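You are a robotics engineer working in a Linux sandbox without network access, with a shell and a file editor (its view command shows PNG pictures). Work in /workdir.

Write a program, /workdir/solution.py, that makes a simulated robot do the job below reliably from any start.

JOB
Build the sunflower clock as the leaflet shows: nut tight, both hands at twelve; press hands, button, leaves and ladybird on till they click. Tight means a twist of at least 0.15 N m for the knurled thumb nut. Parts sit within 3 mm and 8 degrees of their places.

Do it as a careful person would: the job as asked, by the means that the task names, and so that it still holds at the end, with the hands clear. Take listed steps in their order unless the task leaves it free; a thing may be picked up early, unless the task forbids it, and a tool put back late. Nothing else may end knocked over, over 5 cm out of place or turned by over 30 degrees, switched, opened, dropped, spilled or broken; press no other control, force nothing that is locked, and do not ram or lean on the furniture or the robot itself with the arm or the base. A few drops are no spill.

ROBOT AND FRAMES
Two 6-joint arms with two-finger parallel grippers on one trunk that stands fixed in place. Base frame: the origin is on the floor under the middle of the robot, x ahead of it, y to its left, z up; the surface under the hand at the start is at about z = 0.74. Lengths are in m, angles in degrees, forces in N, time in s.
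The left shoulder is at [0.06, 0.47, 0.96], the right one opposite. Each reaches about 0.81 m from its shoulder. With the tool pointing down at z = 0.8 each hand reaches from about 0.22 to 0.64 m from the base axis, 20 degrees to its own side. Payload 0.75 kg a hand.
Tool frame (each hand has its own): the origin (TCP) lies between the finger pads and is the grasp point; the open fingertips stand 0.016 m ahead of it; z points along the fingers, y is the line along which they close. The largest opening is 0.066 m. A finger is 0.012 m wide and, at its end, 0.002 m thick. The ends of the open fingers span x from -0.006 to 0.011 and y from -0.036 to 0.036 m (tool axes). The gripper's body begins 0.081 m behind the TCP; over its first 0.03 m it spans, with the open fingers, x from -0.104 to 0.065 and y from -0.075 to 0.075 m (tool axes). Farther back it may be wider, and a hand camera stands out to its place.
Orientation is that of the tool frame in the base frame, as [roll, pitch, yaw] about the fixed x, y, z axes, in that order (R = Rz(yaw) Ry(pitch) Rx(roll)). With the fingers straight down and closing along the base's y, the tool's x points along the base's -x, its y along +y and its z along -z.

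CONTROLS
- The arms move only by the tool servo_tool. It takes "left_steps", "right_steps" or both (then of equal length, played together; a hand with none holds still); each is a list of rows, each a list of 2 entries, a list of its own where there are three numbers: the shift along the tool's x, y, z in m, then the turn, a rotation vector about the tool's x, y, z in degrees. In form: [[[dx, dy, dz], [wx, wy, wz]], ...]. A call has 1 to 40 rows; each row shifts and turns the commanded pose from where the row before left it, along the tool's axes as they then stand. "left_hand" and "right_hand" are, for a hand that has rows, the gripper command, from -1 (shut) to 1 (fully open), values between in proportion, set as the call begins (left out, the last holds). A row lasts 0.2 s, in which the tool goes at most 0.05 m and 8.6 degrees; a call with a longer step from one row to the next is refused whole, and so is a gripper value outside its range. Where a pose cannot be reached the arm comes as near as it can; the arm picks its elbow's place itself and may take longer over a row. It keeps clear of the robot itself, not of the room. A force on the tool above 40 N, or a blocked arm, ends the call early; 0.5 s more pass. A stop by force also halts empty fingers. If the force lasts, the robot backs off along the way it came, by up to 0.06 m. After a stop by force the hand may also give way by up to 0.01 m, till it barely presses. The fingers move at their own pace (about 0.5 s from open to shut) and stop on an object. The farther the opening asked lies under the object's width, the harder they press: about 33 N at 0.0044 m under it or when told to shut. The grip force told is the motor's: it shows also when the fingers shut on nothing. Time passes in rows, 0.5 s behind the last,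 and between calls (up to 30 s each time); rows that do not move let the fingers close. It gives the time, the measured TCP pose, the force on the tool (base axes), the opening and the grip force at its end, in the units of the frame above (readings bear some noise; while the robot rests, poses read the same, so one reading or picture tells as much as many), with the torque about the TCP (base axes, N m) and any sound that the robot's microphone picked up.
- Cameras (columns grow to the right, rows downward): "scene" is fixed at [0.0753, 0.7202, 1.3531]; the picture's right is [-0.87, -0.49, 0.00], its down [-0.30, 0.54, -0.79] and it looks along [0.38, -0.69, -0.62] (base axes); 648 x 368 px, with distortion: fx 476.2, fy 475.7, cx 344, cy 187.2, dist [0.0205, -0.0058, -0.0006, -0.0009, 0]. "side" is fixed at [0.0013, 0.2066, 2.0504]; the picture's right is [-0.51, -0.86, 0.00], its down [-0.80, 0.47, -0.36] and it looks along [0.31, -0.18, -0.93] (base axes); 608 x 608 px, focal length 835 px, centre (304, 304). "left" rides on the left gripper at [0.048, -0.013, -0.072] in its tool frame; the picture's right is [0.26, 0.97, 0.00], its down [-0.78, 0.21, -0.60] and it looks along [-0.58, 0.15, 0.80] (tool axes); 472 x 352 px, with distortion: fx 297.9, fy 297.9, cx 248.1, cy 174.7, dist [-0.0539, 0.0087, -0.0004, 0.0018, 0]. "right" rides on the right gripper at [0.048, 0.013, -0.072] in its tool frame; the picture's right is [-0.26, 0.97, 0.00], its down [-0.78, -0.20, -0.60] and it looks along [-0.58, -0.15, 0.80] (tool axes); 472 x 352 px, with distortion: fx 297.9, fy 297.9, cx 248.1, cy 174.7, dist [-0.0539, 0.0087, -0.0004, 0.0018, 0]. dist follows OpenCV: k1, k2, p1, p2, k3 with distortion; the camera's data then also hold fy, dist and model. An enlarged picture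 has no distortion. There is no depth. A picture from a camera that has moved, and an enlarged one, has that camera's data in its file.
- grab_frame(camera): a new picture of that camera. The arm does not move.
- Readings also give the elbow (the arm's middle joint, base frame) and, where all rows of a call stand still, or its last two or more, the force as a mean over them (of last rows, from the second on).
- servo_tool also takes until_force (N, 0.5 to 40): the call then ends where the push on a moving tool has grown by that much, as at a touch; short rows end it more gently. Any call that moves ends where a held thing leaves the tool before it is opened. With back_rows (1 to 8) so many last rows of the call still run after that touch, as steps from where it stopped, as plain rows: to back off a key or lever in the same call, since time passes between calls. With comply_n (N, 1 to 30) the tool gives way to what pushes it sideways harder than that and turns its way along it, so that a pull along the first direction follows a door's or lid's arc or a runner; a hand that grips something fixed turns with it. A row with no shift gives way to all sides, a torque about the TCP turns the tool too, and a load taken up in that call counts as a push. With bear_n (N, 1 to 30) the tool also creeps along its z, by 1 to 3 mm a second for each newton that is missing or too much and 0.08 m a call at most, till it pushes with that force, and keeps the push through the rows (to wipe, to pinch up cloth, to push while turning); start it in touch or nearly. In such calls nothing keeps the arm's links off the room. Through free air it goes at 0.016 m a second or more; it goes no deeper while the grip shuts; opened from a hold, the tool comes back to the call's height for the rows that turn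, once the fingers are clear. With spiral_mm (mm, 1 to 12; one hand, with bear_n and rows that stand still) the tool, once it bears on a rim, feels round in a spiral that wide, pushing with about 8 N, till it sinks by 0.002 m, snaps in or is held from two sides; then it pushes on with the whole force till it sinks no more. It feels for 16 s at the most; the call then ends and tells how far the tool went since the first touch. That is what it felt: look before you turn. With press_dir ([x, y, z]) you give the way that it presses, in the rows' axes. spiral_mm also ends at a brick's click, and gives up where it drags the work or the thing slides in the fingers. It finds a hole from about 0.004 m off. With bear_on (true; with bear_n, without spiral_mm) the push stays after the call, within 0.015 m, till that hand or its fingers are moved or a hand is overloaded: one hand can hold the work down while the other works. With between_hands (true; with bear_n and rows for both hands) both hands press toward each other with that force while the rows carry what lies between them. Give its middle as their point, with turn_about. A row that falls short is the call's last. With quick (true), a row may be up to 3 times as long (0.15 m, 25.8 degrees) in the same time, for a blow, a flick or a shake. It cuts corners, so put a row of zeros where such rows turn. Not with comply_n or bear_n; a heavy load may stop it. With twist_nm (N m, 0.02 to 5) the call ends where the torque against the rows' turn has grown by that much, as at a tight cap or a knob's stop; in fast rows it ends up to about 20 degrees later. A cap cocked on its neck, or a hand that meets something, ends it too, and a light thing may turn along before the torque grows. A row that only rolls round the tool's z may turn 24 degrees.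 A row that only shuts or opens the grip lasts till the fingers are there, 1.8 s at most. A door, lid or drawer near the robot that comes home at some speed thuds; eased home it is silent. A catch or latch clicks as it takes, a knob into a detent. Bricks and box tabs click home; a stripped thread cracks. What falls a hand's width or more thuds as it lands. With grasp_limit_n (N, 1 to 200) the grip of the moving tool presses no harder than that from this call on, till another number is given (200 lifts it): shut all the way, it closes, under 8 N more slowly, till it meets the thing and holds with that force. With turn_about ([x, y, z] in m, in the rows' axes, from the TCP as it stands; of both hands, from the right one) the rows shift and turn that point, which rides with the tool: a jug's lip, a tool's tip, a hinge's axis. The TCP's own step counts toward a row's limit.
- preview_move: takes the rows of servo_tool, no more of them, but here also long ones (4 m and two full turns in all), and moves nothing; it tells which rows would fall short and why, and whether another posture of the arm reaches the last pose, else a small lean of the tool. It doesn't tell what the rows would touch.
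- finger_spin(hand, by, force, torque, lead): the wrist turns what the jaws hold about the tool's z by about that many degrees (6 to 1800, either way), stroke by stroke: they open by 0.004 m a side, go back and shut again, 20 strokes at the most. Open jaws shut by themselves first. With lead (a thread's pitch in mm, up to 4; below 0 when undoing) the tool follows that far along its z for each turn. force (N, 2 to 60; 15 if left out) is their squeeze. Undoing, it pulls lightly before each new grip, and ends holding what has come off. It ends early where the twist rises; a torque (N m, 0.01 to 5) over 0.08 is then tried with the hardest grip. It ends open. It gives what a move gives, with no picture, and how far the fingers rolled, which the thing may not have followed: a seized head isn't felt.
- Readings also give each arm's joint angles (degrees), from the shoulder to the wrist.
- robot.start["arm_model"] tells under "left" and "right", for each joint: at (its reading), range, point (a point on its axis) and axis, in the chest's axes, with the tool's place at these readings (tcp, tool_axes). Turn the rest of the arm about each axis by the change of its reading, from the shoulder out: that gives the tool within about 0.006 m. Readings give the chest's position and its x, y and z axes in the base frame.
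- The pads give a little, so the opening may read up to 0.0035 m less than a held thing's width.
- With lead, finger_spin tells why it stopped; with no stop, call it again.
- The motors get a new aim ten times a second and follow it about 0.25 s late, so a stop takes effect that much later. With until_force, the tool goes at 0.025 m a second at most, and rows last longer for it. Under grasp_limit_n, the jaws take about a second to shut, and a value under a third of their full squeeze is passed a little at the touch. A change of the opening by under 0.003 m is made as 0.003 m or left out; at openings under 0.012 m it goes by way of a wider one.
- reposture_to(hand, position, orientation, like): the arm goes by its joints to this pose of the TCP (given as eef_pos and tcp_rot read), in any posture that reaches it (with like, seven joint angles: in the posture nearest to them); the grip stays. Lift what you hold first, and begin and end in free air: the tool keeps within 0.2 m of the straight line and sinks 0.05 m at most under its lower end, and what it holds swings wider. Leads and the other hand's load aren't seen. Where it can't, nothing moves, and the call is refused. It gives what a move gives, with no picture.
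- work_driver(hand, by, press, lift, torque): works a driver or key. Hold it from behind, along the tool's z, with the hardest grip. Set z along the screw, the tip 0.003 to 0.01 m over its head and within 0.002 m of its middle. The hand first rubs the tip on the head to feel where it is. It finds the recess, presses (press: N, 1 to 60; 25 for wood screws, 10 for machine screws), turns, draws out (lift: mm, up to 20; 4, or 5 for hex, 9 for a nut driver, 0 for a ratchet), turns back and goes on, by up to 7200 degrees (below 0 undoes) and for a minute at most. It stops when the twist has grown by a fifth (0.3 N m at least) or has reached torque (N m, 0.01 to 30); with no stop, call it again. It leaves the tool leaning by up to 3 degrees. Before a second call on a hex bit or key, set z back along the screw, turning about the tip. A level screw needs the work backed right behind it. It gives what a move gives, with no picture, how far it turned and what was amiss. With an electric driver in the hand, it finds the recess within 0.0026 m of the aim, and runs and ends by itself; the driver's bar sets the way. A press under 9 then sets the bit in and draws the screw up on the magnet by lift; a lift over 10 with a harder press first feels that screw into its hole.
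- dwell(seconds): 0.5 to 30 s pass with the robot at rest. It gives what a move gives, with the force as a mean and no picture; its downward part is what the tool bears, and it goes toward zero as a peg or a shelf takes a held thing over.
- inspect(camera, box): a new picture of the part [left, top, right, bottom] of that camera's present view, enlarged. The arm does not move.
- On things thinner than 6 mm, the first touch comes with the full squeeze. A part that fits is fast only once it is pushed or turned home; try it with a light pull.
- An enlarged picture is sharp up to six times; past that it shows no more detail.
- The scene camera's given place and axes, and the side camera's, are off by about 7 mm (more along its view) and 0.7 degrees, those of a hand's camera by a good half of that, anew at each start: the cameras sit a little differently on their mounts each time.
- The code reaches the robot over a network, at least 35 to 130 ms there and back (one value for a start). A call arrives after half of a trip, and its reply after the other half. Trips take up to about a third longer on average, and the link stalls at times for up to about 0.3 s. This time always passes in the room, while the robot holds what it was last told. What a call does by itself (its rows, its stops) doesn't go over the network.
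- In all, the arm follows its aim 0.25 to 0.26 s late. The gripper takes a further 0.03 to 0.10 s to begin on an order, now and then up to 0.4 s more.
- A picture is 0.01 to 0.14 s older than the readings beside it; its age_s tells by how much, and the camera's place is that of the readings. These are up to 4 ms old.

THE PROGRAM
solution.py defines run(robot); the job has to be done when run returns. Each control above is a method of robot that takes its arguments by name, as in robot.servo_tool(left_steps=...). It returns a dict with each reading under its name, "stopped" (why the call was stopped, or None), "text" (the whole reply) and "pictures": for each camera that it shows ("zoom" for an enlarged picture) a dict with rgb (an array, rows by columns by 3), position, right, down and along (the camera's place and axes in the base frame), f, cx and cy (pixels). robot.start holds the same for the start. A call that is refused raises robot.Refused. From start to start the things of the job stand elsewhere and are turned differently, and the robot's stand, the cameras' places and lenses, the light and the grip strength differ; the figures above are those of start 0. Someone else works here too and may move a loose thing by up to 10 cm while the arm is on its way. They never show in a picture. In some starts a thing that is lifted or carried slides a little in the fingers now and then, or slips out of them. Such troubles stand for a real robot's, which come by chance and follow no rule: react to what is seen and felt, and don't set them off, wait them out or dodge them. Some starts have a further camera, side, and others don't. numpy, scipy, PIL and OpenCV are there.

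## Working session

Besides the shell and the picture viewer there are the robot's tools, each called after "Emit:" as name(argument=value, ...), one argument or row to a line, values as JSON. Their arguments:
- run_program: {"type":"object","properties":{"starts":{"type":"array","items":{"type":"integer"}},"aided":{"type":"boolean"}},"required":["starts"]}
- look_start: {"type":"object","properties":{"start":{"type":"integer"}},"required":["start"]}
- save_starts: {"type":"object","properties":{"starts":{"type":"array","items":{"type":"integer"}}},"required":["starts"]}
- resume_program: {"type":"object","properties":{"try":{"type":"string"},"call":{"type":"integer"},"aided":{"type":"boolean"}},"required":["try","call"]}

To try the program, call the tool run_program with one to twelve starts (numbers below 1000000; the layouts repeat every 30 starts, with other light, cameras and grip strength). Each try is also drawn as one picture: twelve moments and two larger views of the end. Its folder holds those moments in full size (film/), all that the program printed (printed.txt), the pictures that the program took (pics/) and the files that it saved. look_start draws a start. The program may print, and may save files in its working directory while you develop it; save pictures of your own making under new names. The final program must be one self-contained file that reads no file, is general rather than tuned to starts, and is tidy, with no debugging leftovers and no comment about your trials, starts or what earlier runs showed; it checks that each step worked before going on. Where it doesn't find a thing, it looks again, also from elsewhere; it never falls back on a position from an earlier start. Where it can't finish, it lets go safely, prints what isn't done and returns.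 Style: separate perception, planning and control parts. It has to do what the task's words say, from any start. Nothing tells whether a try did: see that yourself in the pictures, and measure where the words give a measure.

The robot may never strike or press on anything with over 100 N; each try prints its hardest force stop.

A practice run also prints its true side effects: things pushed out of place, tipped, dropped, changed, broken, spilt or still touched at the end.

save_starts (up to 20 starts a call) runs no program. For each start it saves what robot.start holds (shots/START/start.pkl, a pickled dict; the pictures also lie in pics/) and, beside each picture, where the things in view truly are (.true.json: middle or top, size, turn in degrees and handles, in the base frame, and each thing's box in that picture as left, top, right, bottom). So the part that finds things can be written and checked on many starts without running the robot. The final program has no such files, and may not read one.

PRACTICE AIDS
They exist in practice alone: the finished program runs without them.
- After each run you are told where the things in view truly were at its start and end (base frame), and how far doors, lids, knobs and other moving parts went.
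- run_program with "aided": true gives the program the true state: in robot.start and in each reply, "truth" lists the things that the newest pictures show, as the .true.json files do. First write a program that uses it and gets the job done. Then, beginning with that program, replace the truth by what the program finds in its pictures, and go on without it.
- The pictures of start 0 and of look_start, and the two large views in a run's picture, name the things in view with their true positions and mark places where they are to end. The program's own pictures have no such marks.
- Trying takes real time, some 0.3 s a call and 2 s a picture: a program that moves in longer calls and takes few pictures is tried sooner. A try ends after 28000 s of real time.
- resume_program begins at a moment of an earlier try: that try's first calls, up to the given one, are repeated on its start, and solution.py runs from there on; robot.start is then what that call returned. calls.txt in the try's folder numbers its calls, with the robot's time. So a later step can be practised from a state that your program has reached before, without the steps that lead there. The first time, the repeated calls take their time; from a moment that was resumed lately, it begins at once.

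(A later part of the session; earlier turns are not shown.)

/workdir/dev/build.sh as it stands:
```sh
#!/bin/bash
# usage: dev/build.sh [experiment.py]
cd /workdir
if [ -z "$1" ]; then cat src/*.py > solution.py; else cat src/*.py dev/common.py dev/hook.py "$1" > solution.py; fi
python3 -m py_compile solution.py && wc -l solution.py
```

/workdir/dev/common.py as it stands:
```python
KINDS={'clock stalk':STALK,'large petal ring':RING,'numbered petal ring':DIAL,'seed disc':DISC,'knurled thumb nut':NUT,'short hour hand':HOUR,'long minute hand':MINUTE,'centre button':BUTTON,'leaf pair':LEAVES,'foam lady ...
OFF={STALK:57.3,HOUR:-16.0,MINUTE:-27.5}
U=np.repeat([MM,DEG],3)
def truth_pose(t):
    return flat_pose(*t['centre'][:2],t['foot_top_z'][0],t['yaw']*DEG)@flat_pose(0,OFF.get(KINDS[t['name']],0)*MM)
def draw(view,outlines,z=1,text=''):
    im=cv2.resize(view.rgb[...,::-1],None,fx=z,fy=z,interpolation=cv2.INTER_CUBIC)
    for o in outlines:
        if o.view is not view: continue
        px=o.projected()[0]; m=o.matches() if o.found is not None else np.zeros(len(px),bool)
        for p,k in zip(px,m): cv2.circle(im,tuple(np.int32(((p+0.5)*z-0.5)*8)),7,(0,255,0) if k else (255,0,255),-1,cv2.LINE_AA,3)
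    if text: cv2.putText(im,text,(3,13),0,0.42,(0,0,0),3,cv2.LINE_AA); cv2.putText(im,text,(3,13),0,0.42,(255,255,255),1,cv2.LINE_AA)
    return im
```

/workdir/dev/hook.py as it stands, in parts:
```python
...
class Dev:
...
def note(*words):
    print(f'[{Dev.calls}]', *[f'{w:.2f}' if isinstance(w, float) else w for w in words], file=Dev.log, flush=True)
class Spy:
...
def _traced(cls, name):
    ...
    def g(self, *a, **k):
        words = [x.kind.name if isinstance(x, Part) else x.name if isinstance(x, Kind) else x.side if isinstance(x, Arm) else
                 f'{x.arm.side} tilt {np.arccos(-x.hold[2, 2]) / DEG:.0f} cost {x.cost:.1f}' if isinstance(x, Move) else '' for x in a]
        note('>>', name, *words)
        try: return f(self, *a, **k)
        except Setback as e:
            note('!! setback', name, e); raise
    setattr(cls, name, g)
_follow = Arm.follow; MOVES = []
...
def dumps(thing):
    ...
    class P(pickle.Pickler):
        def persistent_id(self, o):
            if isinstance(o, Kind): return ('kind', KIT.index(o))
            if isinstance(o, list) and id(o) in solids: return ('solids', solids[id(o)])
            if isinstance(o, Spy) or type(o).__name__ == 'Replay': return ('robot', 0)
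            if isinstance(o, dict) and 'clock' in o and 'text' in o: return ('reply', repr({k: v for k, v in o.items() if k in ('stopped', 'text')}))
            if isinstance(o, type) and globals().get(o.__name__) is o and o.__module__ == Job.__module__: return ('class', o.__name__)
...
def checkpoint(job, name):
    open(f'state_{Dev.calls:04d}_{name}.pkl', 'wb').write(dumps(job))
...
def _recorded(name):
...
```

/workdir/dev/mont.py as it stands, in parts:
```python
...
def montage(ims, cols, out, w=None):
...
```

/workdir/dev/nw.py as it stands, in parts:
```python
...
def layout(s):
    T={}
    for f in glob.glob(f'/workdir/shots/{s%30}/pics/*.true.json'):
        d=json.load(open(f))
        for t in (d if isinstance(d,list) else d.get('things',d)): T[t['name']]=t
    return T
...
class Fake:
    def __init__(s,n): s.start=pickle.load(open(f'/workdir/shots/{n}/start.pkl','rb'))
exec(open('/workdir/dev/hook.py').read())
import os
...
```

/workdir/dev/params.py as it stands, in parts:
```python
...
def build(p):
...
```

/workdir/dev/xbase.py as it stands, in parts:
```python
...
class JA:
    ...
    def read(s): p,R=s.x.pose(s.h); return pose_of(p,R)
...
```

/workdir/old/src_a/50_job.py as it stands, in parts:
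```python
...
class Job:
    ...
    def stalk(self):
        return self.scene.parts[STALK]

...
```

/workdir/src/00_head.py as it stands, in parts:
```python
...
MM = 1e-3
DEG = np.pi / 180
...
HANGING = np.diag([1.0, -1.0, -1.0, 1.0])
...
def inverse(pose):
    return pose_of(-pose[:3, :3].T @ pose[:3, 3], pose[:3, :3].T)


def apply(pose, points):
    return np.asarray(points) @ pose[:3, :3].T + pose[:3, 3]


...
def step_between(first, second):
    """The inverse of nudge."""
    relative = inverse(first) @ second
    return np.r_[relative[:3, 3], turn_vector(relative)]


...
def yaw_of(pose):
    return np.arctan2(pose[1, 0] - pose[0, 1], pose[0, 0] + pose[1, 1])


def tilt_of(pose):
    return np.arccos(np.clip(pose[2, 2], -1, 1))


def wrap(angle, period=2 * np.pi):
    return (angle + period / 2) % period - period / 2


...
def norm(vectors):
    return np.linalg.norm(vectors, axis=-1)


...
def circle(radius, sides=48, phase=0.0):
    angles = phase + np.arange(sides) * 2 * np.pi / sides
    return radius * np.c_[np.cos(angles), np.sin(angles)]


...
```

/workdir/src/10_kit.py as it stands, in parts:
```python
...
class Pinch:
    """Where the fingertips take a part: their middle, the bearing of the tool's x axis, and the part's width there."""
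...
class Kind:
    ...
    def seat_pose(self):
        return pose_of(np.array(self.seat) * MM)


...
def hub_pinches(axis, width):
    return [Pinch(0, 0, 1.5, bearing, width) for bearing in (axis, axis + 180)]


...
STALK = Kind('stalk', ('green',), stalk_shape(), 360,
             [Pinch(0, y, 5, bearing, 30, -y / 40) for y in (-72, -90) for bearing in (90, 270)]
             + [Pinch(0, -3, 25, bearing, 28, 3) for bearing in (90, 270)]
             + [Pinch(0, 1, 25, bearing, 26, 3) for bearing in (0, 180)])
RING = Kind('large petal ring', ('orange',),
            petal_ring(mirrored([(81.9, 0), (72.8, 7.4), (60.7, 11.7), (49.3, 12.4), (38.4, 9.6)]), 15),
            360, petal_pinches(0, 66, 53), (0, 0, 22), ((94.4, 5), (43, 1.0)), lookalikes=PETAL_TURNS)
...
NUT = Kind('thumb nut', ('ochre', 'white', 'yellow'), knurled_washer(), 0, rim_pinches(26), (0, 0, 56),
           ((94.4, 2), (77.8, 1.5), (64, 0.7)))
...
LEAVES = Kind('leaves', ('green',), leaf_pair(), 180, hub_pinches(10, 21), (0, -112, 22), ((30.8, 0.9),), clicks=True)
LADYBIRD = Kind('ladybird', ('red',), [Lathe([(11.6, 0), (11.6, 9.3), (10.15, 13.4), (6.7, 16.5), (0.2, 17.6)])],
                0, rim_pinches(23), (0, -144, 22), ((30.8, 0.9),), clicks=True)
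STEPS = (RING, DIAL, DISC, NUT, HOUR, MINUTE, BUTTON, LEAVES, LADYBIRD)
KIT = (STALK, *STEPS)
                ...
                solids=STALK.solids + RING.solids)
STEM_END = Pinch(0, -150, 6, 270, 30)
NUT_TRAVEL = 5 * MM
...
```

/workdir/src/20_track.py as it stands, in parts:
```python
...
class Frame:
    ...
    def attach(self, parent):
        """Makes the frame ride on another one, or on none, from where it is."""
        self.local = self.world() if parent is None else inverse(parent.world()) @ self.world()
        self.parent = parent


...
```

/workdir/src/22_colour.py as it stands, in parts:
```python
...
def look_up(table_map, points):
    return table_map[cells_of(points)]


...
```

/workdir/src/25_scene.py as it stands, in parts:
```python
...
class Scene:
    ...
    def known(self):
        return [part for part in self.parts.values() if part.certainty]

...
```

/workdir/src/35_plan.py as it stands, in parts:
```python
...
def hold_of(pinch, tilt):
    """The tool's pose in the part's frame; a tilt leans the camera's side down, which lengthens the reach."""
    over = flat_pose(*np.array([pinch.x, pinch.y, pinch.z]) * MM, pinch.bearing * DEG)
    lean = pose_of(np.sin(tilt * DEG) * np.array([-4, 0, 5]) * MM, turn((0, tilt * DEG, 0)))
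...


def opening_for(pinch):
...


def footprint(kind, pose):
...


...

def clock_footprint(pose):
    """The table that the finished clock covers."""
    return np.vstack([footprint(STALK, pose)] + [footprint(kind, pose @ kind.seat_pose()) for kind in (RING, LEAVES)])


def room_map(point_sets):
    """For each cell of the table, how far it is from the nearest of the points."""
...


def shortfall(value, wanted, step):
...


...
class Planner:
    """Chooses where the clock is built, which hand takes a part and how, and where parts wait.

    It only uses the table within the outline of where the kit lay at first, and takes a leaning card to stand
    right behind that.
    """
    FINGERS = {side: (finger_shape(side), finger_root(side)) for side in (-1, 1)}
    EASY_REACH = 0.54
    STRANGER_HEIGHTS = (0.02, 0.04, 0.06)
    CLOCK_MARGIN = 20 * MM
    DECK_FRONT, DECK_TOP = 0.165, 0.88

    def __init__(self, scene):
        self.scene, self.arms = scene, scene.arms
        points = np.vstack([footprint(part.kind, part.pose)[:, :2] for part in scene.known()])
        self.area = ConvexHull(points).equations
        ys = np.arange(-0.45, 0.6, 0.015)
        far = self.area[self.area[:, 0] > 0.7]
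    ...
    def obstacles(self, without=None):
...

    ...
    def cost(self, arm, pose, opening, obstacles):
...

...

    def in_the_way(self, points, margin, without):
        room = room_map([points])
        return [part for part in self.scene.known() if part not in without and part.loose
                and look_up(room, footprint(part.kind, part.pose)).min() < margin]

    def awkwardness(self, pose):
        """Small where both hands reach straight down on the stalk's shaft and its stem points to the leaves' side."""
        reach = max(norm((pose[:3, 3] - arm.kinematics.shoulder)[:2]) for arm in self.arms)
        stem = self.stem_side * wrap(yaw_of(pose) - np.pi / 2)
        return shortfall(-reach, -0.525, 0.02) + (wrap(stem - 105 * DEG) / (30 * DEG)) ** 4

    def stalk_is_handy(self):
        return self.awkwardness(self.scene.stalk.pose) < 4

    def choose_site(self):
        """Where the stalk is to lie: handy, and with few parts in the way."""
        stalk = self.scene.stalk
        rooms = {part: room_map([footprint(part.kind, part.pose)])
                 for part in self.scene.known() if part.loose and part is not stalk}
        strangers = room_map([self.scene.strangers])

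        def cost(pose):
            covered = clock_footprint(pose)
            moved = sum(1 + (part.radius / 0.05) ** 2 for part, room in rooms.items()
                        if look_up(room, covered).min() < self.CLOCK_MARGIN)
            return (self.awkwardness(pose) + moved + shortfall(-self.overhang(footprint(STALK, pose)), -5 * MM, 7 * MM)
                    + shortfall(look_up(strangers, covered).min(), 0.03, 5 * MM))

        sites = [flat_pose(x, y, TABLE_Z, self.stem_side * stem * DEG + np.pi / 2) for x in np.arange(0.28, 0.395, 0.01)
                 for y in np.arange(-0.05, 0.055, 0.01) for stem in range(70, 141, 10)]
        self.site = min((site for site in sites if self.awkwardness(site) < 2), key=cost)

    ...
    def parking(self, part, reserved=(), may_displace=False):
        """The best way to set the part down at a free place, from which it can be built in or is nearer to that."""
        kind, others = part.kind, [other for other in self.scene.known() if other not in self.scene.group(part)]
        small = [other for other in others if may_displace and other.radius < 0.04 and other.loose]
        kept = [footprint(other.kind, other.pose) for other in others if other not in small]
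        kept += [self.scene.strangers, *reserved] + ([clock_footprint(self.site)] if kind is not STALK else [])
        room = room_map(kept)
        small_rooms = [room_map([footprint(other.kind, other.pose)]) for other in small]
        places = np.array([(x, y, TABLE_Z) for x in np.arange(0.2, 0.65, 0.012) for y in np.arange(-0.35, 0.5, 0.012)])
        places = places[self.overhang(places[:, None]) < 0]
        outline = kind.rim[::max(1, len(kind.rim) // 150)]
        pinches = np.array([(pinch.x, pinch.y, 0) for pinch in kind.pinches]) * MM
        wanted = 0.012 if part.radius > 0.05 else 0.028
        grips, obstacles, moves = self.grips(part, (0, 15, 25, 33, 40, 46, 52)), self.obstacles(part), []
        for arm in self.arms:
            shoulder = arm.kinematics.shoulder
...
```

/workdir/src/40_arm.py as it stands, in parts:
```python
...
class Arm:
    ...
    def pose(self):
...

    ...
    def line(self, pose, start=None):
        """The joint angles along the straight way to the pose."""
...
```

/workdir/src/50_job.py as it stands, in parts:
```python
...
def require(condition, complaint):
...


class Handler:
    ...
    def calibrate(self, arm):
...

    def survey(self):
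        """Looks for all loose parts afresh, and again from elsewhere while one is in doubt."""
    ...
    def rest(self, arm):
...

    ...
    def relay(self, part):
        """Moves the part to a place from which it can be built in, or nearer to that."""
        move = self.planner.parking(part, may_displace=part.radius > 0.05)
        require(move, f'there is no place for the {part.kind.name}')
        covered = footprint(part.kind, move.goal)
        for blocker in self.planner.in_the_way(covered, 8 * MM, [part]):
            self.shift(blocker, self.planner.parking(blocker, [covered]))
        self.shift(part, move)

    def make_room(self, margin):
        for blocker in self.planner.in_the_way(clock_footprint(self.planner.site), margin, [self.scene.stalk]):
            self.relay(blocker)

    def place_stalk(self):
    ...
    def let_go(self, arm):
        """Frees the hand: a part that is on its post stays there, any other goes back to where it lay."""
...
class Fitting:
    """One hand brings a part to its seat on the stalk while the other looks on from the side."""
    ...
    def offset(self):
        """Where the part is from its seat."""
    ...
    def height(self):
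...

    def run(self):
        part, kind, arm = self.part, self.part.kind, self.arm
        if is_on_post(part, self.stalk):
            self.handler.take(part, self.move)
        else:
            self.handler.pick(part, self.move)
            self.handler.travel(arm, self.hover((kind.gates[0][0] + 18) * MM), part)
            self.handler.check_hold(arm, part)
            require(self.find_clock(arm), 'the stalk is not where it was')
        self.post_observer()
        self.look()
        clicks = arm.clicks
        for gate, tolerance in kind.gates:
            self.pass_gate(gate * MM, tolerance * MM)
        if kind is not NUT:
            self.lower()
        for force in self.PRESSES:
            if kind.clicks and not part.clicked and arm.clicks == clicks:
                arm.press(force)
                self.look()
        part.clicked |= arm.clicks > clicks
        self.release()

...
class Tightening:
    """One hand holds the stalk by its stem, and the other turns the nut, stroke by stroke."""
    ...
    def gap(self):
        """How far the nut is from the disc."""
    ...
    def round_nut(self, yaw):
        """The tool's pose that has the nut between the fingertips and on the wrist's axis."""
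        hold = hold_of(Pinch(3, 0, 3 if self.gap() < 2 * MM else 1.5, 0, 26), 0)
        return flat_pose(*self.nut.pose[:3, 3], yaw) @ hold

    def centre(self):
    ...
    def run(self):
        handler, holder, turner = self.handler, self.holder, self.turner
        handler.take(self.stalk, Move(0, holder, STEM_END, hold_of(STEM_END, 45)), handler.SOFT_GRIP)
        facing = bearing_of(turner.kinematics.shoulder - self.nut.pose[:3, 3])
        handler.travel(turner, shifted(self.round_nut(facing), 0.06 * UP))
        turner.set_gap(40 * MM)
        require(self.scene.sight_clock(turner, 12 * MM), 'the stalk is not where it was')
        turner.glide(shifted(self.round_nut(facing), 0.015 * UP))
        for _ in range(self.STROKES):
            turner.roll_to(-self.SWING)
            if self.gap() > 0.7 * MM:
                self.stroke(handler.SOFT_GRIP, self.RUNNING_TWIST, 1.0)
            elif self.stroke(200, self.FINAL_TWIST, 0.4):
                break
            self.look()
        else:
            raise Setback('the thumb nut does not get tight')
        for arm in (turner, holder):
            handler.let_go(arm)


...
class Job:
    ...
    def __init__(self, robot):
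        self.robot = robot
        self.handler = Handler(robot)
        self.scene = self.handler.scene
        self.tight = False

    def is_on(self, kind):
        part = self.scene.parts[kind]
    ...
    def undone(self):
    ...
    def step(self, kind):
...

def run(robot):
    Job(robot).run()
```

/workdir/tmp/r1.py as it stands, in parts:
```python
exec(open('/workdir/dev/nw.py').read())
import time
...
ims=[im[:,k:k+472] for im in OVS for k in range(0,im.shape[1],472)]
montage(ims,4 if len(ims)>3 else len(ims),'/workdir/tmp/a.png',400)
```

```bash
cd /workdir; python3 - <<'E'
import re
for f in ('25_scene','50_job'):
    p=f'/workdir/src/{f}.py'; s=open(p).read()
    s=re.sub(r'\bfree\(', 'floating(', s)
    open(p,'w').write(s)
p='/workdir/src/50_job.py'; s=open(p).read()
s=s.replace("3 if self.gap() < 2 * MM else 1.5","max(3 - self.gap() / MM, 1.5)")
s=s.replace("""    def run(self):
        handler = self.handler
        for arm in handler.arms:
            handler.calibrate(arm)
        for _ in range(self.SETBACKS):
            try:
                handler.survey()
                while self.undone():
                    self.step(self.undone()[0])
                for arm in handler.arms:
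                    handler.rest(arm)
                return
            except Setback as setback:
                print(f'Looking again: {setback}.')
                for arm in handler.arms:
                    handler.let_go(arm)
        print('Not done:', ', '.join(kind.name for kind in self.undone()))
""","""    def build(self):
        handler = self.handler
        for _ in range(self.SETBACKS):
            try:
                if not self.surveyed:
                    handler.survey()
                while self.undone():
                    self.step(self.undone()[0])
                for arm in handler.arms:
                    handler.rest(arm)
                return
            except Setback as setback:
                print(f'Looking again: {setback}.')
                self.surveyed = False
                for arm in handler.arms:
                    handler.let_go(arm)
        print('Not done:', ', '.join(kind.name for kind in self.undone()))

    def run(self):
        for arm in self.handler.arms:
            self.handler.calibrate(arm)
        self.build()
""").replace("""        self.tight = False

    def is_on""","""        self.tight = self.surveyed = False

    def is_on""")
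open(p,'w').write(s)

p='/workdir/dev/hook.py'; s=open(p).read()
a=s.index("def run(robot):")
s=s[:a]+'''def _after(cls, name, fn):
    f = getattr(cls, name)
    def g(self, *a, **k):
        try: return f(self, *a, **k)
        finally: fn(self, *a)
    setattr(cls, name, g)
def true_state(job):
    job.robot.grab_frame(camera='scene')
    T = {KINDS[n]: t for n, t in Dev.truth.items() if n in KINDS}
    if STALK not in T: return
    S = truth_pose(T[STALK]); note('   truth stalk', S[:3, 3] / MM, yaw_of(S) / DEG, 'tilt', T[STALK]['tilt'], 'mine', job.scene.stalk.pose[:3, 3] / MM, yaw_of(job.scene.stalk.pose) / DEG)
    for k in STEPS:
        if k in T:
            r = inverse(S) @ truth_pose(T[k]); p = job.scene.parts[k]
            if r[2, 3] > 5 * MM or T[k]['tilt'] > 3 or not p.loose:
                if k is Dev.current or Dev.current is None: note('   truth', k.name, r[:3, 3] / MM, f'{yaw_of(r) / DEG:.1f}', 'tilt', T[k]['tilt'], 'age', Dev.calls - T[k]['call'], 'mine', p.frame.local[:3, 3] / MM, f'{yaw_of(p.frame.local) / DEG:.1f} {tilt_of(p.frame.local) / DEG:.1f}')
def _stepped(job, kind):
    Dev.current = kind
    if Dev.truth: true_state(job)
    if sys.exc_info()[0] is None:
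        job.surveyed = True; checkpoint(job, kind.name.split()[0] + ('_tight' if kind is NUT and job.tight else ''))
def _surveyed(h):
    if Dev.truth: h.arms[0].robot.grab_frame(camera='scene')
    words = []
    for k, p in h.scene.parts.items():
        t = next((t for n, t in Dev.truth.items() if KINDS.get(n) is k), None)
        if p.loose: words.append(f'{k.name[:4]} {p.certainty:.2f}' + (f'/{norm((p.pose - truth_pose(t))[:3, 3]) / MM:.0f}' if t else ''))
    note('   found', *words, 'offsets', *[np.degrees(a.offsets).round(1) for a in h.arms])
def run(robot):
    os.makedirs('ov', exist_ok=True); os.makedirs('rec', exist_ok=True); Dev.log = open('log.txt', 'w'); t0 = time.time()
    for cls, names in ((Handler, 'survey take set_down relay place_stalk let_go'), (Job, 'step'), (Fitting, 'post_observer lower release'), (Tightening, 'stroke')):
        for name in names.split(): _traced(cls, name)
    _after(Job, 'step', _stepped); _after(Handler, 'survey', _surveyed)
    _after(Fitting, 'look', lambda f: note('   at', (f.offset() / U).round(1), f'h {f.height() / MM:.1f}'))
    _after(Fitting, 'pass_gate', lambda f, g, t: note(f'   gate {g / MM:.0f} end'))
    _after(Tightening, 'look', lambda t: note('   nut', (t.nut.frame.local[:3, 3] / MM).round(1), 'tool', (step_between(t.round_nut(yaw_of(t.turner.pose @ HANGING)), t.turner.pose) / U).round(1)))
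    _after(Handler, 'check_hold', lambda h, arm, part: note('   hold', (step_between(inverse(h.origins[part].hold), part.frame.local) / U).round(1), f'gap {arm.gap / MM:.1f}'))
    for name in ('sight', 'sight_clock', 'sight_held', 'spot', 'watch', 'calibrate', 'review'):
        if hasattr(Scene, name): _recorded(name)
    try: experiment(Spy(robot))
    except Exception:
        note(traceback.format_exc()); print(traceback.format_exc()[-150:])
    pickle.dump(MOVES, open('moves.pkl', 'wb'))
    print('calls', Dev.calls, 'real', round(time.time() - t0), 'cpu', round(time.process_time()))
Dev.current = None
'''
s=s.replace("""        try: return f(self, *a, **k)
        except Setback as e:
            note('!! setback', name, e); raise""","""        try: return f(self, *a, **k)
        except Setback as e:
            if not hasattr(e, 'told'): note('!! setback', name, e); e.told = True
            raise""")
s=s.replace("if isinstance(o, Kind): return ('kind', KIT.index(o))","if isinstance(o, Kind): return ('kind', KIT.index(o))")
open(p,'w').write(s)
E
cat > dev/x0.py <<'E'
def experiment(robot):
    Job.SETBACKS = 4
    job = Job(robot); job.run()
    Dev.current = None
    if Dev.truth: true_state(job)
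E
cat > tmp/p1.py <<'E'
exec(open('/workdir/dev/nw.py').read())
import time
COL=dict(zip(KIT,[(0,140,0),(0,120,255),(0,220,220),(30,60,110),(150,150,150),(0,0,255),(255,0,0),(0,160,200),(100,220,100),(80,0,180)]))
ims=[]
for s in map(int,sys.argv[1:]) if sys.argv[1:] else range(30):
    t0=time.time(); job=Job(Fake(s)); h=job.handler; sc=h.scene; T=layout(s)
    for n,t in T.items():
        if n in KINDS: p=sc.parts[KINDS[n]]; p.frame.local=truth_pose(t); p.certainty=1
    sc.strangers=np.vstack([np.zeros((0,2))]+[circle(t['size'][0]/2,16)+t['centre'][:2] for n,t in T.items() if n not in KINDS and n!='leaflet'])
    pl=h.planner=Planner(sc); log=[]
    im=np.full((240,380,3),255,np.uint8)
    def px(p): p=np.atleast_2d(p); return np.int32(np.c_[(0.6-p[:,1])*380,(0.76-p[:,0])*380])
    def show(p,fill):
        for so in p.solids:
            l=so.loops[0] if isinstance(so,Prism) else circle(so.profile[0,0])+so.centre[:2]
            q=[px(apply(p.pose,np.c_[l,0*l[:,0]]))]
            cv2.fillPoly(im,q,COL[p.kind]) if fill else cv2.polylines(im,q,True,COL[p.kind])
    for p in sc.parts.values(): show(p,False)
    def shift(p,m):
        require(m,'no move '+p.kind.name)
        t=np.arccos(-m.hold[2,2])/DEG; log.append(f'{p.kind.name.split()[0][:4]}:{m.arm.side[0]}{t:.0f}/{m.cost:.0f}'); cv2.line(im,tuple(px(p.pose[:3,3])[0]),tuple(px(m.goal[:3,3])[0]),(0,0,0)); p.frame.local=m.goal
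    h.shift=shift
    def fit(f):
        p,m=f.part,f.move; show(p,True)
        if m.cost>4: log.append(f'[{p.kind.name[:4]} {m.cost:.0f}]')
        p.frame.local=m.goal; p.frame.attach(sc.stalk.frame); p.clicked=True
    Fitting.run=fit
    def tight(t):
        c=pl.cost(t.holder,sc.stalk.pose@hold_of(STEM_END,45),opening_for(STEM_END),pl.obstacles(sc.stalk))
        if c>2: log.append(f'[hold {c:.0f}]')
    Tightening.run=tight
    try:
        while job.undone(): job.step(job.undone()[0])
    except Setback as e: log.append('!! '+str(e))
    show(sc.stalk,True); cv2.putText(im,str(s),(4,16),0,0.5,(0,0,0)); cv2.rectangle(im,(0,0),(379,239),(0,0,0)); ims.append(im)
    print(s,pl.site[:2,3],round(yaw_of(pl.site)/DEG-90)%360,' '.join(log),f'{time.time()-t0:.0f}s',flush=True)
montage(ims,5,'tmp/a.png')
E
dev/build.sh dev/x0.py; python3 tmp/p1.py
```

```text
2212 solution.py
0 [ 0.28 -0.02] 90 thum:r0/0 butt:r0/1 stal:l0/2 1s
1 [0.29 0.  ] 90 thum:r0/1 leav:l0/0 stal:l0/2 [hold 3] 2s
2 [0.35 0.  ] 100 stal:l0/2 seed:l25/3 thum:l40/6 1s
3 [0.3 0. ] 100 thum:r0/0 butt:r0/1 stal:l0/2 seed:l25/2 leav:l0/21 2s
4 [ 0.29 -0.01] 100 seed:l0/1 butt:l0/1 stal:r0/2 1s
5 [0.33 0.  ] 100 lady:l0/1 stal:l0/2 seed:r25/2 2s
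6 [0.32 0.  ] 90 seed:l0/1 lady:l0/1 stal:l15/3 thum:r15/1 [hold inf] butt:r33/3 2s
7 [0.35 0.  ] 100 hour:r15/2 stal:l0/2 seed:l40/4 [thum 5] 2s
8 [0.3 0. ] 110 thum:r0/1 hour:r0/1 stal:l0/2 seed:l15/1 [hold 254] butt:l52/10 lady:r25/4 3s
9 [0.29 0.  ] 100 hour:r0/1 butt:r0/1 stal:l0/2 lady:l25/3 2s
10 [0.28 0.02] 90 seed:l0/2 stal:l0/2 [hold 2] lady:l25/2 1s
11 [ 0.28 -0.02] 100 butt:r0/1 lady:l0/1 stal:l0/2 [hold 24] 1s
12 [0.3  0.02] 90 thum:l0/1 stal:l0/2 [hold inf] 1s
13 [0.35 0.  ] 110 thum:l0/1 hour:r0/2 butt:r0/2 stal:l0/2 numb:r15/4 seed:l33/3 [butt 4] 4s
14 [0.28 0.  ] 100 hour:r0/1 butt:r0/2 stal:l0/2 [hold 24] lady:l25/2 2s
15 [0.31 0.  ] 100 seed:l0/0 thum:r0/1 stal:l0/2 1s
16 [0.28 0.02] 100 thum:l0/1 hour:r0/1 stal:l0/2 [hold 24] 2s
17 [0.3 0. ] 100 thum:l0/1 hour:r0/1 stal:l0/2 2s
18 [0.28 0.  ] 90 stal:l0/2 seed:l15/1 butt:l46/6 1s
19 [0.32 0.  ] 100 seed:l0/0 butt:r0/1 stal:l15/2 1s
20 [0.32 0.  ] 90 seed:l0/1 stal:l0/2 [hold inf] butt:l33/4 lady:l25/2 1s
21 [0.3 0. ] 100 leav:l0/1 stal:l0/2 leav:l0/0 leav:l0/0 leav:l0/0 leav:l0/0 thum:l40/6 6s
22 [0.28 0.  ] 100 thum:r0/1 lady:l0/0 stal:l0/2 [hold 24] hour:r52/260 butt:l15/1 leav:l33/13 leav:l33/10 4s
23 [0.28 0.  ] 100 seed:l0/2 minu:r0/1 stal:l0/2 [hold 24] 2s
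24 [0.35 0.  ] 90 seed:l0/0 thum:r0/0 stal:l0/2 [numb 4] [hold inf] butt:r15/1 lady:l40/5 2s
25 [0.35 0.  ] 90 lady:l15/2 leav:l15/8 stal:l15/3 seed:r46/11 [hold inf] butt:r15/1 3s
26 [0.35 0.  ] 100 butt:r0/0 leav:l0/1 stal:l25/5 leav:l0/0 leav:l0/0 leav:l0/0 leav:l0/0 leav:l0/0 [hold 6] leav:l0/0 leav:l0/0 leav:l0/0 leav:l0/0 lady:r15/13 lady:l15/7 9s
27 [0.34 0.  ] 100 seed:l0/0 hour:r0/0 lady:l0/2 stal:l0/3 thum:l33/4 2s
28 [0.35 0.  ] 100 thum:r0/1 butt:l0/1 stal:l25/6 1s
29 [0.35 0.  ] 100 seed:l0/2 hour:r0/0 lady:l0/2 stal:l0/2 [thum 5] 2s
```

```bash
cd /workdir; python3 - <<'E'
p='/workdir/src/35_plan.py'; s=open(p).read()
s=s.replace('''def clock_footprint(pose):
    """The table that the finished clock covers."""
    return np.vstack([footprint(STALK, pose)] + [footprint(kind, pose @ kind.seat_pose()) for kind in (RING, LEAVES)])
''','''def clock_footprint(pose, waiting=LADYBIRD):
    """The table that the clock covers by the time that the waiting part is built in."""
    spread = [kind for kind in (RING, LEAVES) if kind is RING or STEPS.index(kind) < STEPS.index(waiting)]
    return np.vstack([footprint(STALK, pose)] + [footprint(kind, pose @ kind.seat_pose()) for kind in spread])
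''')
s=s.replace('''    def in_the_way(self, points, margin, without):
        room = room_map([points])
        return [part for part in self.scene.known() if part not in without and part.loose
                and look_up(room, footprint(part.kind, part.pose)).min() < margin]
''','''    def waiting(self):
        return [part for part in self.scene.known() if part.loose and part is not self.scene.stalk]

    @staticmethod
    def gap(part, points):
        return look_up(room_map([points]), footprint(part.kind, part.pose)).min()
''')
s=s.replace("""        return shortfall(-reach, -0.525, 0.02) + (wrap(stem - 105 * DEG) / (30 * DEG)) ** 4

    def stalk_is_handy(self):
        return self.awkwardness(self.scene.stalk.pose) < 4
""","""        stem_end = apply(pose, (0, STEM_END.y * MM, 0))
        return (shortfall(-reach, -0.53, 0.02) + (wrap(stem - 103 * DEG) / (7 * DEG)) ** 2
                + shortfall(stem_end[0], 0.28, 0.01))

    def stalk_is_handy(self):
        return self.awkwardness(self.scene.stalk.pose) < 5
""")
s=s.replace('''"""Small where both hands reach straight down on the stalk's shaft and its stem points to the leaves' side."""''','''"""Small where both hands reach straight down on the shaft, and the hand on the leaves' side along the stem."""''')
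s=s.replace("""        stalk = self.scene.stalk
        rooms = {part: room_map([footprint(part.kind, part.pose)])
                 for part in self.scene.known() if part.loose and part is not stalk}
""","""        rooms = {part: room_map([footprint(part.kind, part.pose)]) for part in self.waiting()}
""")
s=s.replace("""            covered = clock_footprint(pose)
            moved = sum(1 + (part.radius / 0.05) ** 2 for part, room in rooms.items()
                        if look_up(room, covered).min() < self.CLOCK_MARGIN)
""","""            moved = sum(1 + (part.radius / 0.05) ** 2 for part, room in rooms.items()
                        if look_up(room, clock_footprint(pose, part.kind)).min() < self.CLOCK_MARGIN)
""").replace("shortfall(look_up(strangers, covered).min(), 0.03, 5 * MM))","shortfall(look_up(strangers, clock_footprint(pose)).min(), 0.03, 5 * MM))")
s=s.replace("for stem in range(70, 141, 10)]","for stem in (98, 103, 108)]").replace("if self.awkwardness(site) < 2)","if self.awkwardness(site) < 1.5)")
s=s.replace("""        kept += [self.scene.strangers, *reserved] + ([clock_footprint(self.site)] if kind is not STALK else [])
        room = room_map(kept)
""","""        room = room_map([*kept, self.scene.strangers, *reserved])
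        if kind is not STALK:
            room = np.minimum(room, room_map([clock_footprint(self.site, kind)]) - self.CLOCK_MARGIN + 5 * MM)
""").replace("CLOCK_MARGIN = 20 * MM","CLOCK_MARGIN = 16 * MM")
open(p,'w').write(s)
p='/workdir/src/50_job.py'; s=open(p).read()
s=s.replace("""        for blocker in self.planner.in_the_way(covered, 8 * MM, [part]):
            self.shift(blocker, self.planner.parking(blocker, [covered]))
""","""        for other in self.planner.waiting():
            if other is not part and self.planner.gap(other, covered) < 5 * MM:
                self.shift(other, self.planner.parking(other, [covered]))
""")
s=s.replace("""        for blocker in self.planner.in_the_way(clock_footprint(self.planner.site), margin, [self.scene.stalk]):
            self.relay(blocker)
""","""        for part in self.planner.waiting():
            if self.planner.gap(part, clock_footprint(self.planner.site, part.kind)) < margin:
                self.relay(part)
""").replace("hold_of(STEM_END, 45)","hold_of(STEM_END, 42)")
open(p,'w').write(s)
p='/workdir/src/10_kit.py'; s=open(p).read()
s=s.replace("return [Pinch(0, 0, 1.5, bearing, width) for bearing in (axis, axis + 180)]","return [Pinch(0, 0, 1.5, bearing + skew, width, abs(skew) / 8) for bearing in (axis, axis + 180) for skew in (0, -20, 20)]")
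s=s.replace("Pinch(0, -150, 6, 270, 30)","Pinch(0, -152, 6, 270, 30)")
open(p,'w').write(s)
E
sed -i 's/hold_of(STEM_END,45)/hold_of(STEM_END,42)/' tmp/p1.py; python3 tmp/p1.py
```

```text
0 [0.31 0.  ] 103 thum:r0/1 butt:r0/1 stal:l0/2 1s
1 [0.32 0.  ] 103 thum:r0/1 stal:l0/2 1s
2 [0.35 0.  ] 103 stal:l0/2 seed:l25/3 thum:l40/6 1s
3 [0.32 0.  ] 103 thum:r0/1 butt:r0/1 stal:l0/2 seed:l25/2 leav:l33/9 3s
4 [0.32 0.  ] 103 seed:r0/1 stal:r15/3 1s
5 [0.33 0.  ] 103 lady:l0/1 stal:l0/2 seed:r25/2 2s
6 [0.34 0.  ] 98 seed:l0/0 lady:l0/2 stal:l15/3 thum:r15/1 butt:r33/3 2s
7 [0.35 0.  ] 103 hour:r15/2 stal:l0/2 seed:l40/4 [thum 5] 2s
8 [0.32 0.  ] 103 thum:r0/1 hour:r0/1 stal:l0/2 seed:l15/1 butt:l52/10 lady:l33/4 3s
9 [0.32 0.  ] 103 hour:r0/1 butt:r0/1 stal:l0/2 lady:l25/3 2s
10 [0.32 0.  ] 103 seed:l0/1 butt:r0/1 stal:l0/2 lady:l25/2 1s
11 [ 0.31 -0.01] 103 butt:r0/1 lady:l0/1 stal:l0/2 1s
12 [0.32 0.01] 103 thum:l0/1 stal:l0/2 1s
13 [0.35 0.  ] 103 thum:l0/2 hour:r0/2 butt:r0/3 stal:l0/2 numb:r15/4 numb:r15/4 numb:r15/4 [numb 11] seed:l33/3 8s
14 [0.34 0.  ] 103 hour:r0/1 stal:l0/2 lady:l25/2 2s
15 [0.32 0.  ] 103 thum:r0/1 stal:l0/2 1s
16 [0.3  0.02] 98 thum:r0/1 hour:r0/2 stal:l0/2 2s
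17 [0.32 0.  ] 103 thum:l0/2 hour:r0/1 stal:l0/2 2s
18 [0.3  0.01] 98 stal:l0/2 seed:l15/1 butt:l46/6 1s
19 [0.33 0.  ] 103 seed:l0/1 butt:r0/1 stal:l15/2 2s
20 [0.34 0.  ] 103 seed:l0/1 stal:l0/2 butt:l33/4 lady:l25/2 1s
21 [0.32 0.  ] 103 leav:l0/1 stal:l0/2 thum:l40/6 [hold 2] leav:l25/4 4s
22 [0.32 0.  ] 103 thum:r0/1 lady:l0/1 stal:l0/2 hour:r25/57 hour:r33/8 butt:l15/1 leav:l33/12 5s
23 [0.3  0.01] 98 seed:l0/2 minu:r0/2 stal:l0/2 [hour 6] 2s
24 [0.35 0.  ] 103 thum:r0/0 stal:l0/2 [numb 5] butt:r15/1 lady:l40/5 1s
25 [0.34 0.  ] 98 leav:l0/0 stal:l15/3 seed:r46/11 butt:r15/1 [lady 7] 3s
26 [0.35 0.  ] 103 butt:r0/0 leav:l0/0 stal:l25/5 [numb 4] lady:r15/13 lady:l25/4 3s
27 [0.34 0.  ] 103 hour:r0/1 lady:l0/2 stal:l0/3 thum:l33/4 2s
28 [0.35 0.  ] 103 thum:r0/2 butt:l0/1 stal:l25/6 1s
29 [0.35 0.  ] 103 seed:l0/2 hour:r0/0 lady:l0/2 stal:l0/2 [thum 5] 2s
```

View /workdir/tmp/a.png

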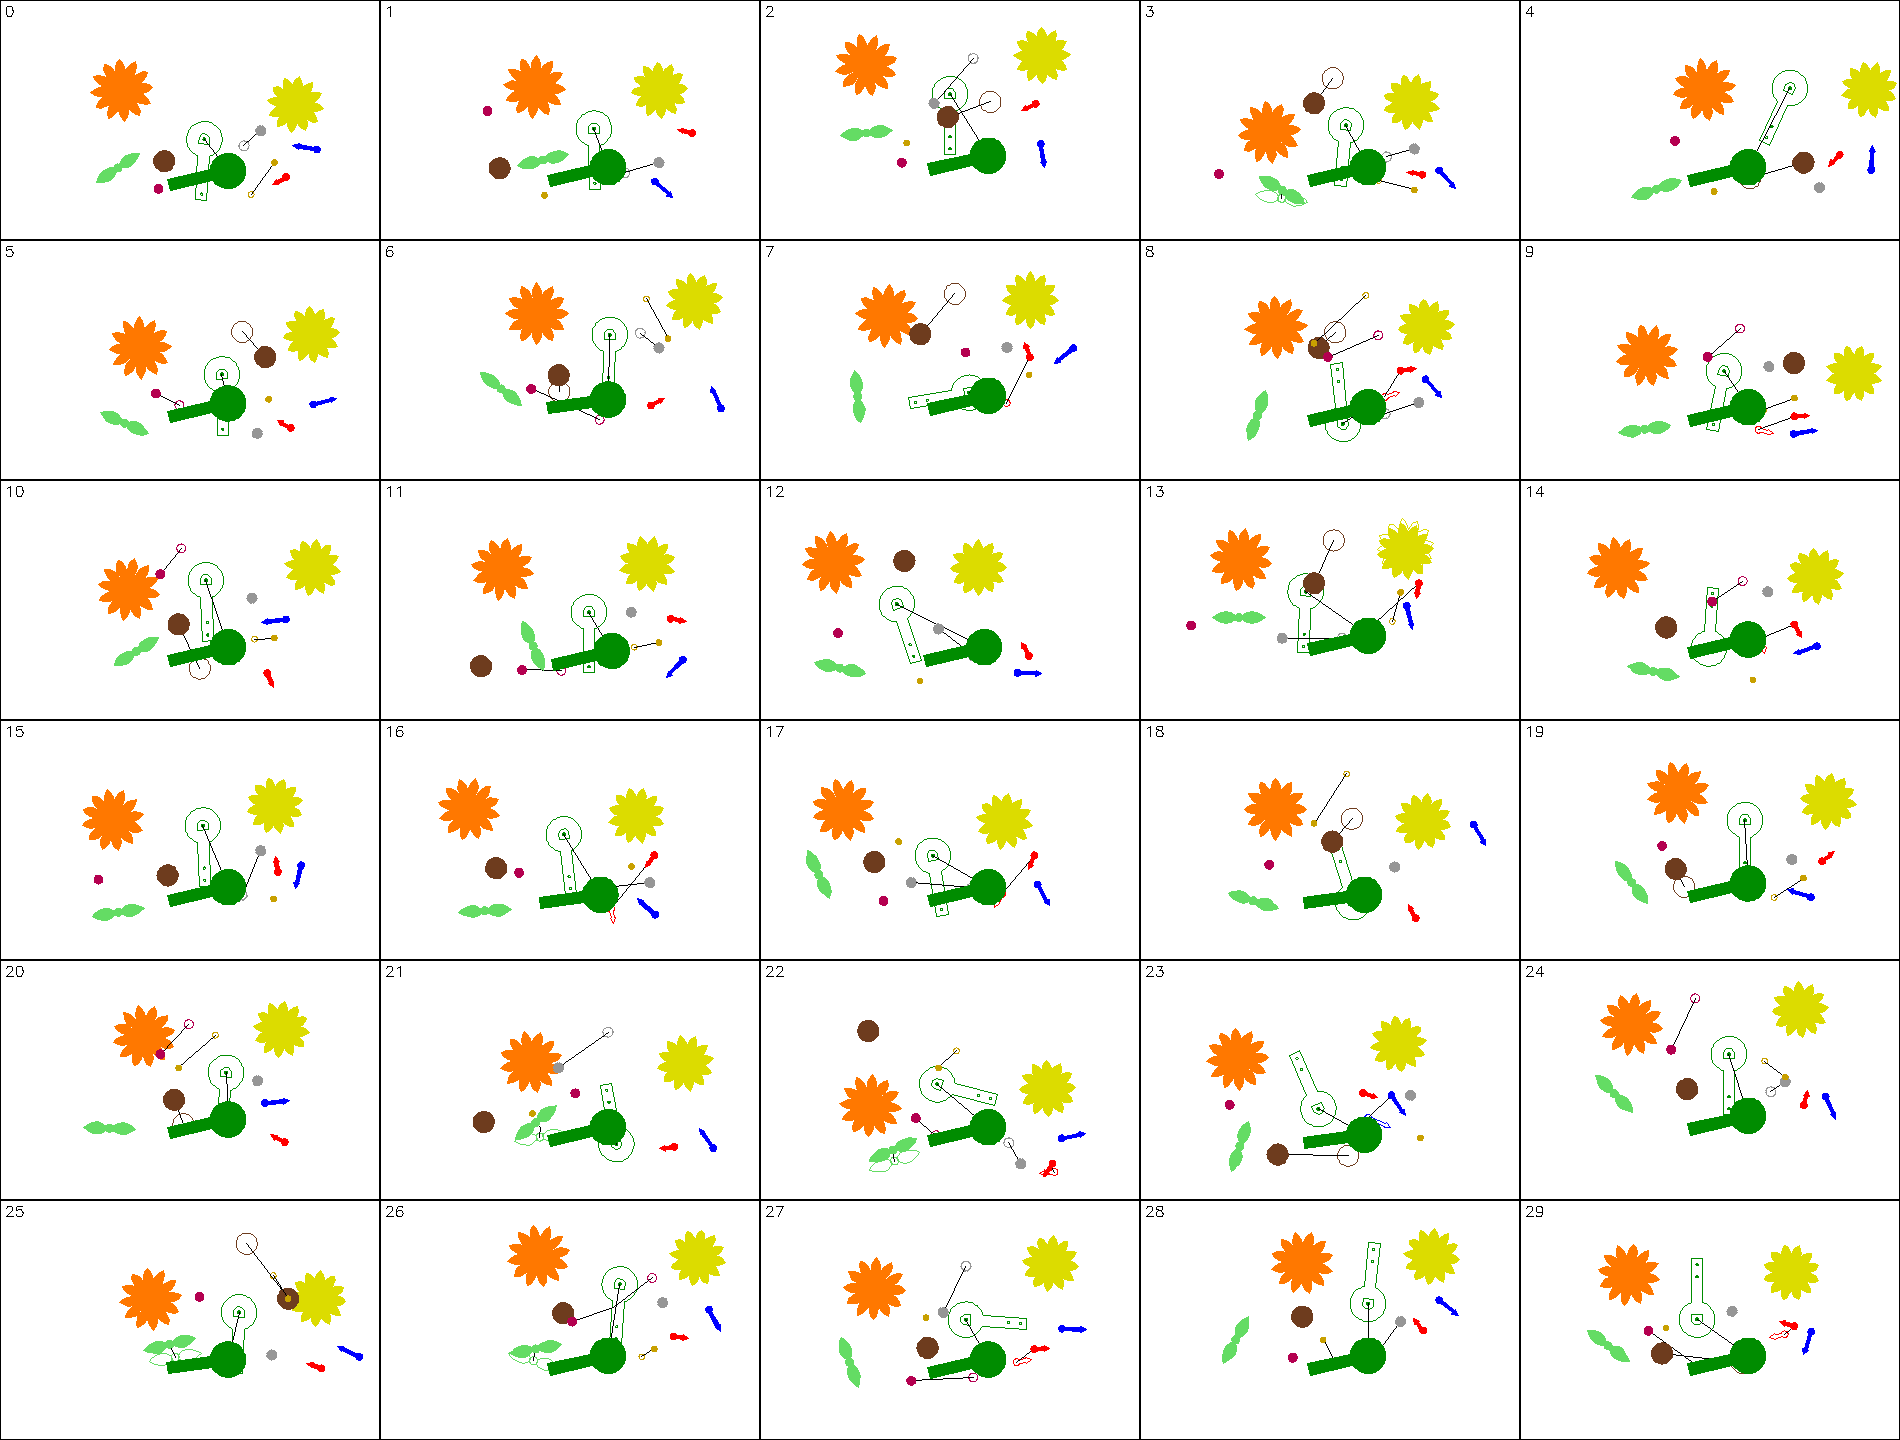

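```bash
cd /workdir; dev/build.sh dev/x0.py
```

```text
2217 solution.py
```

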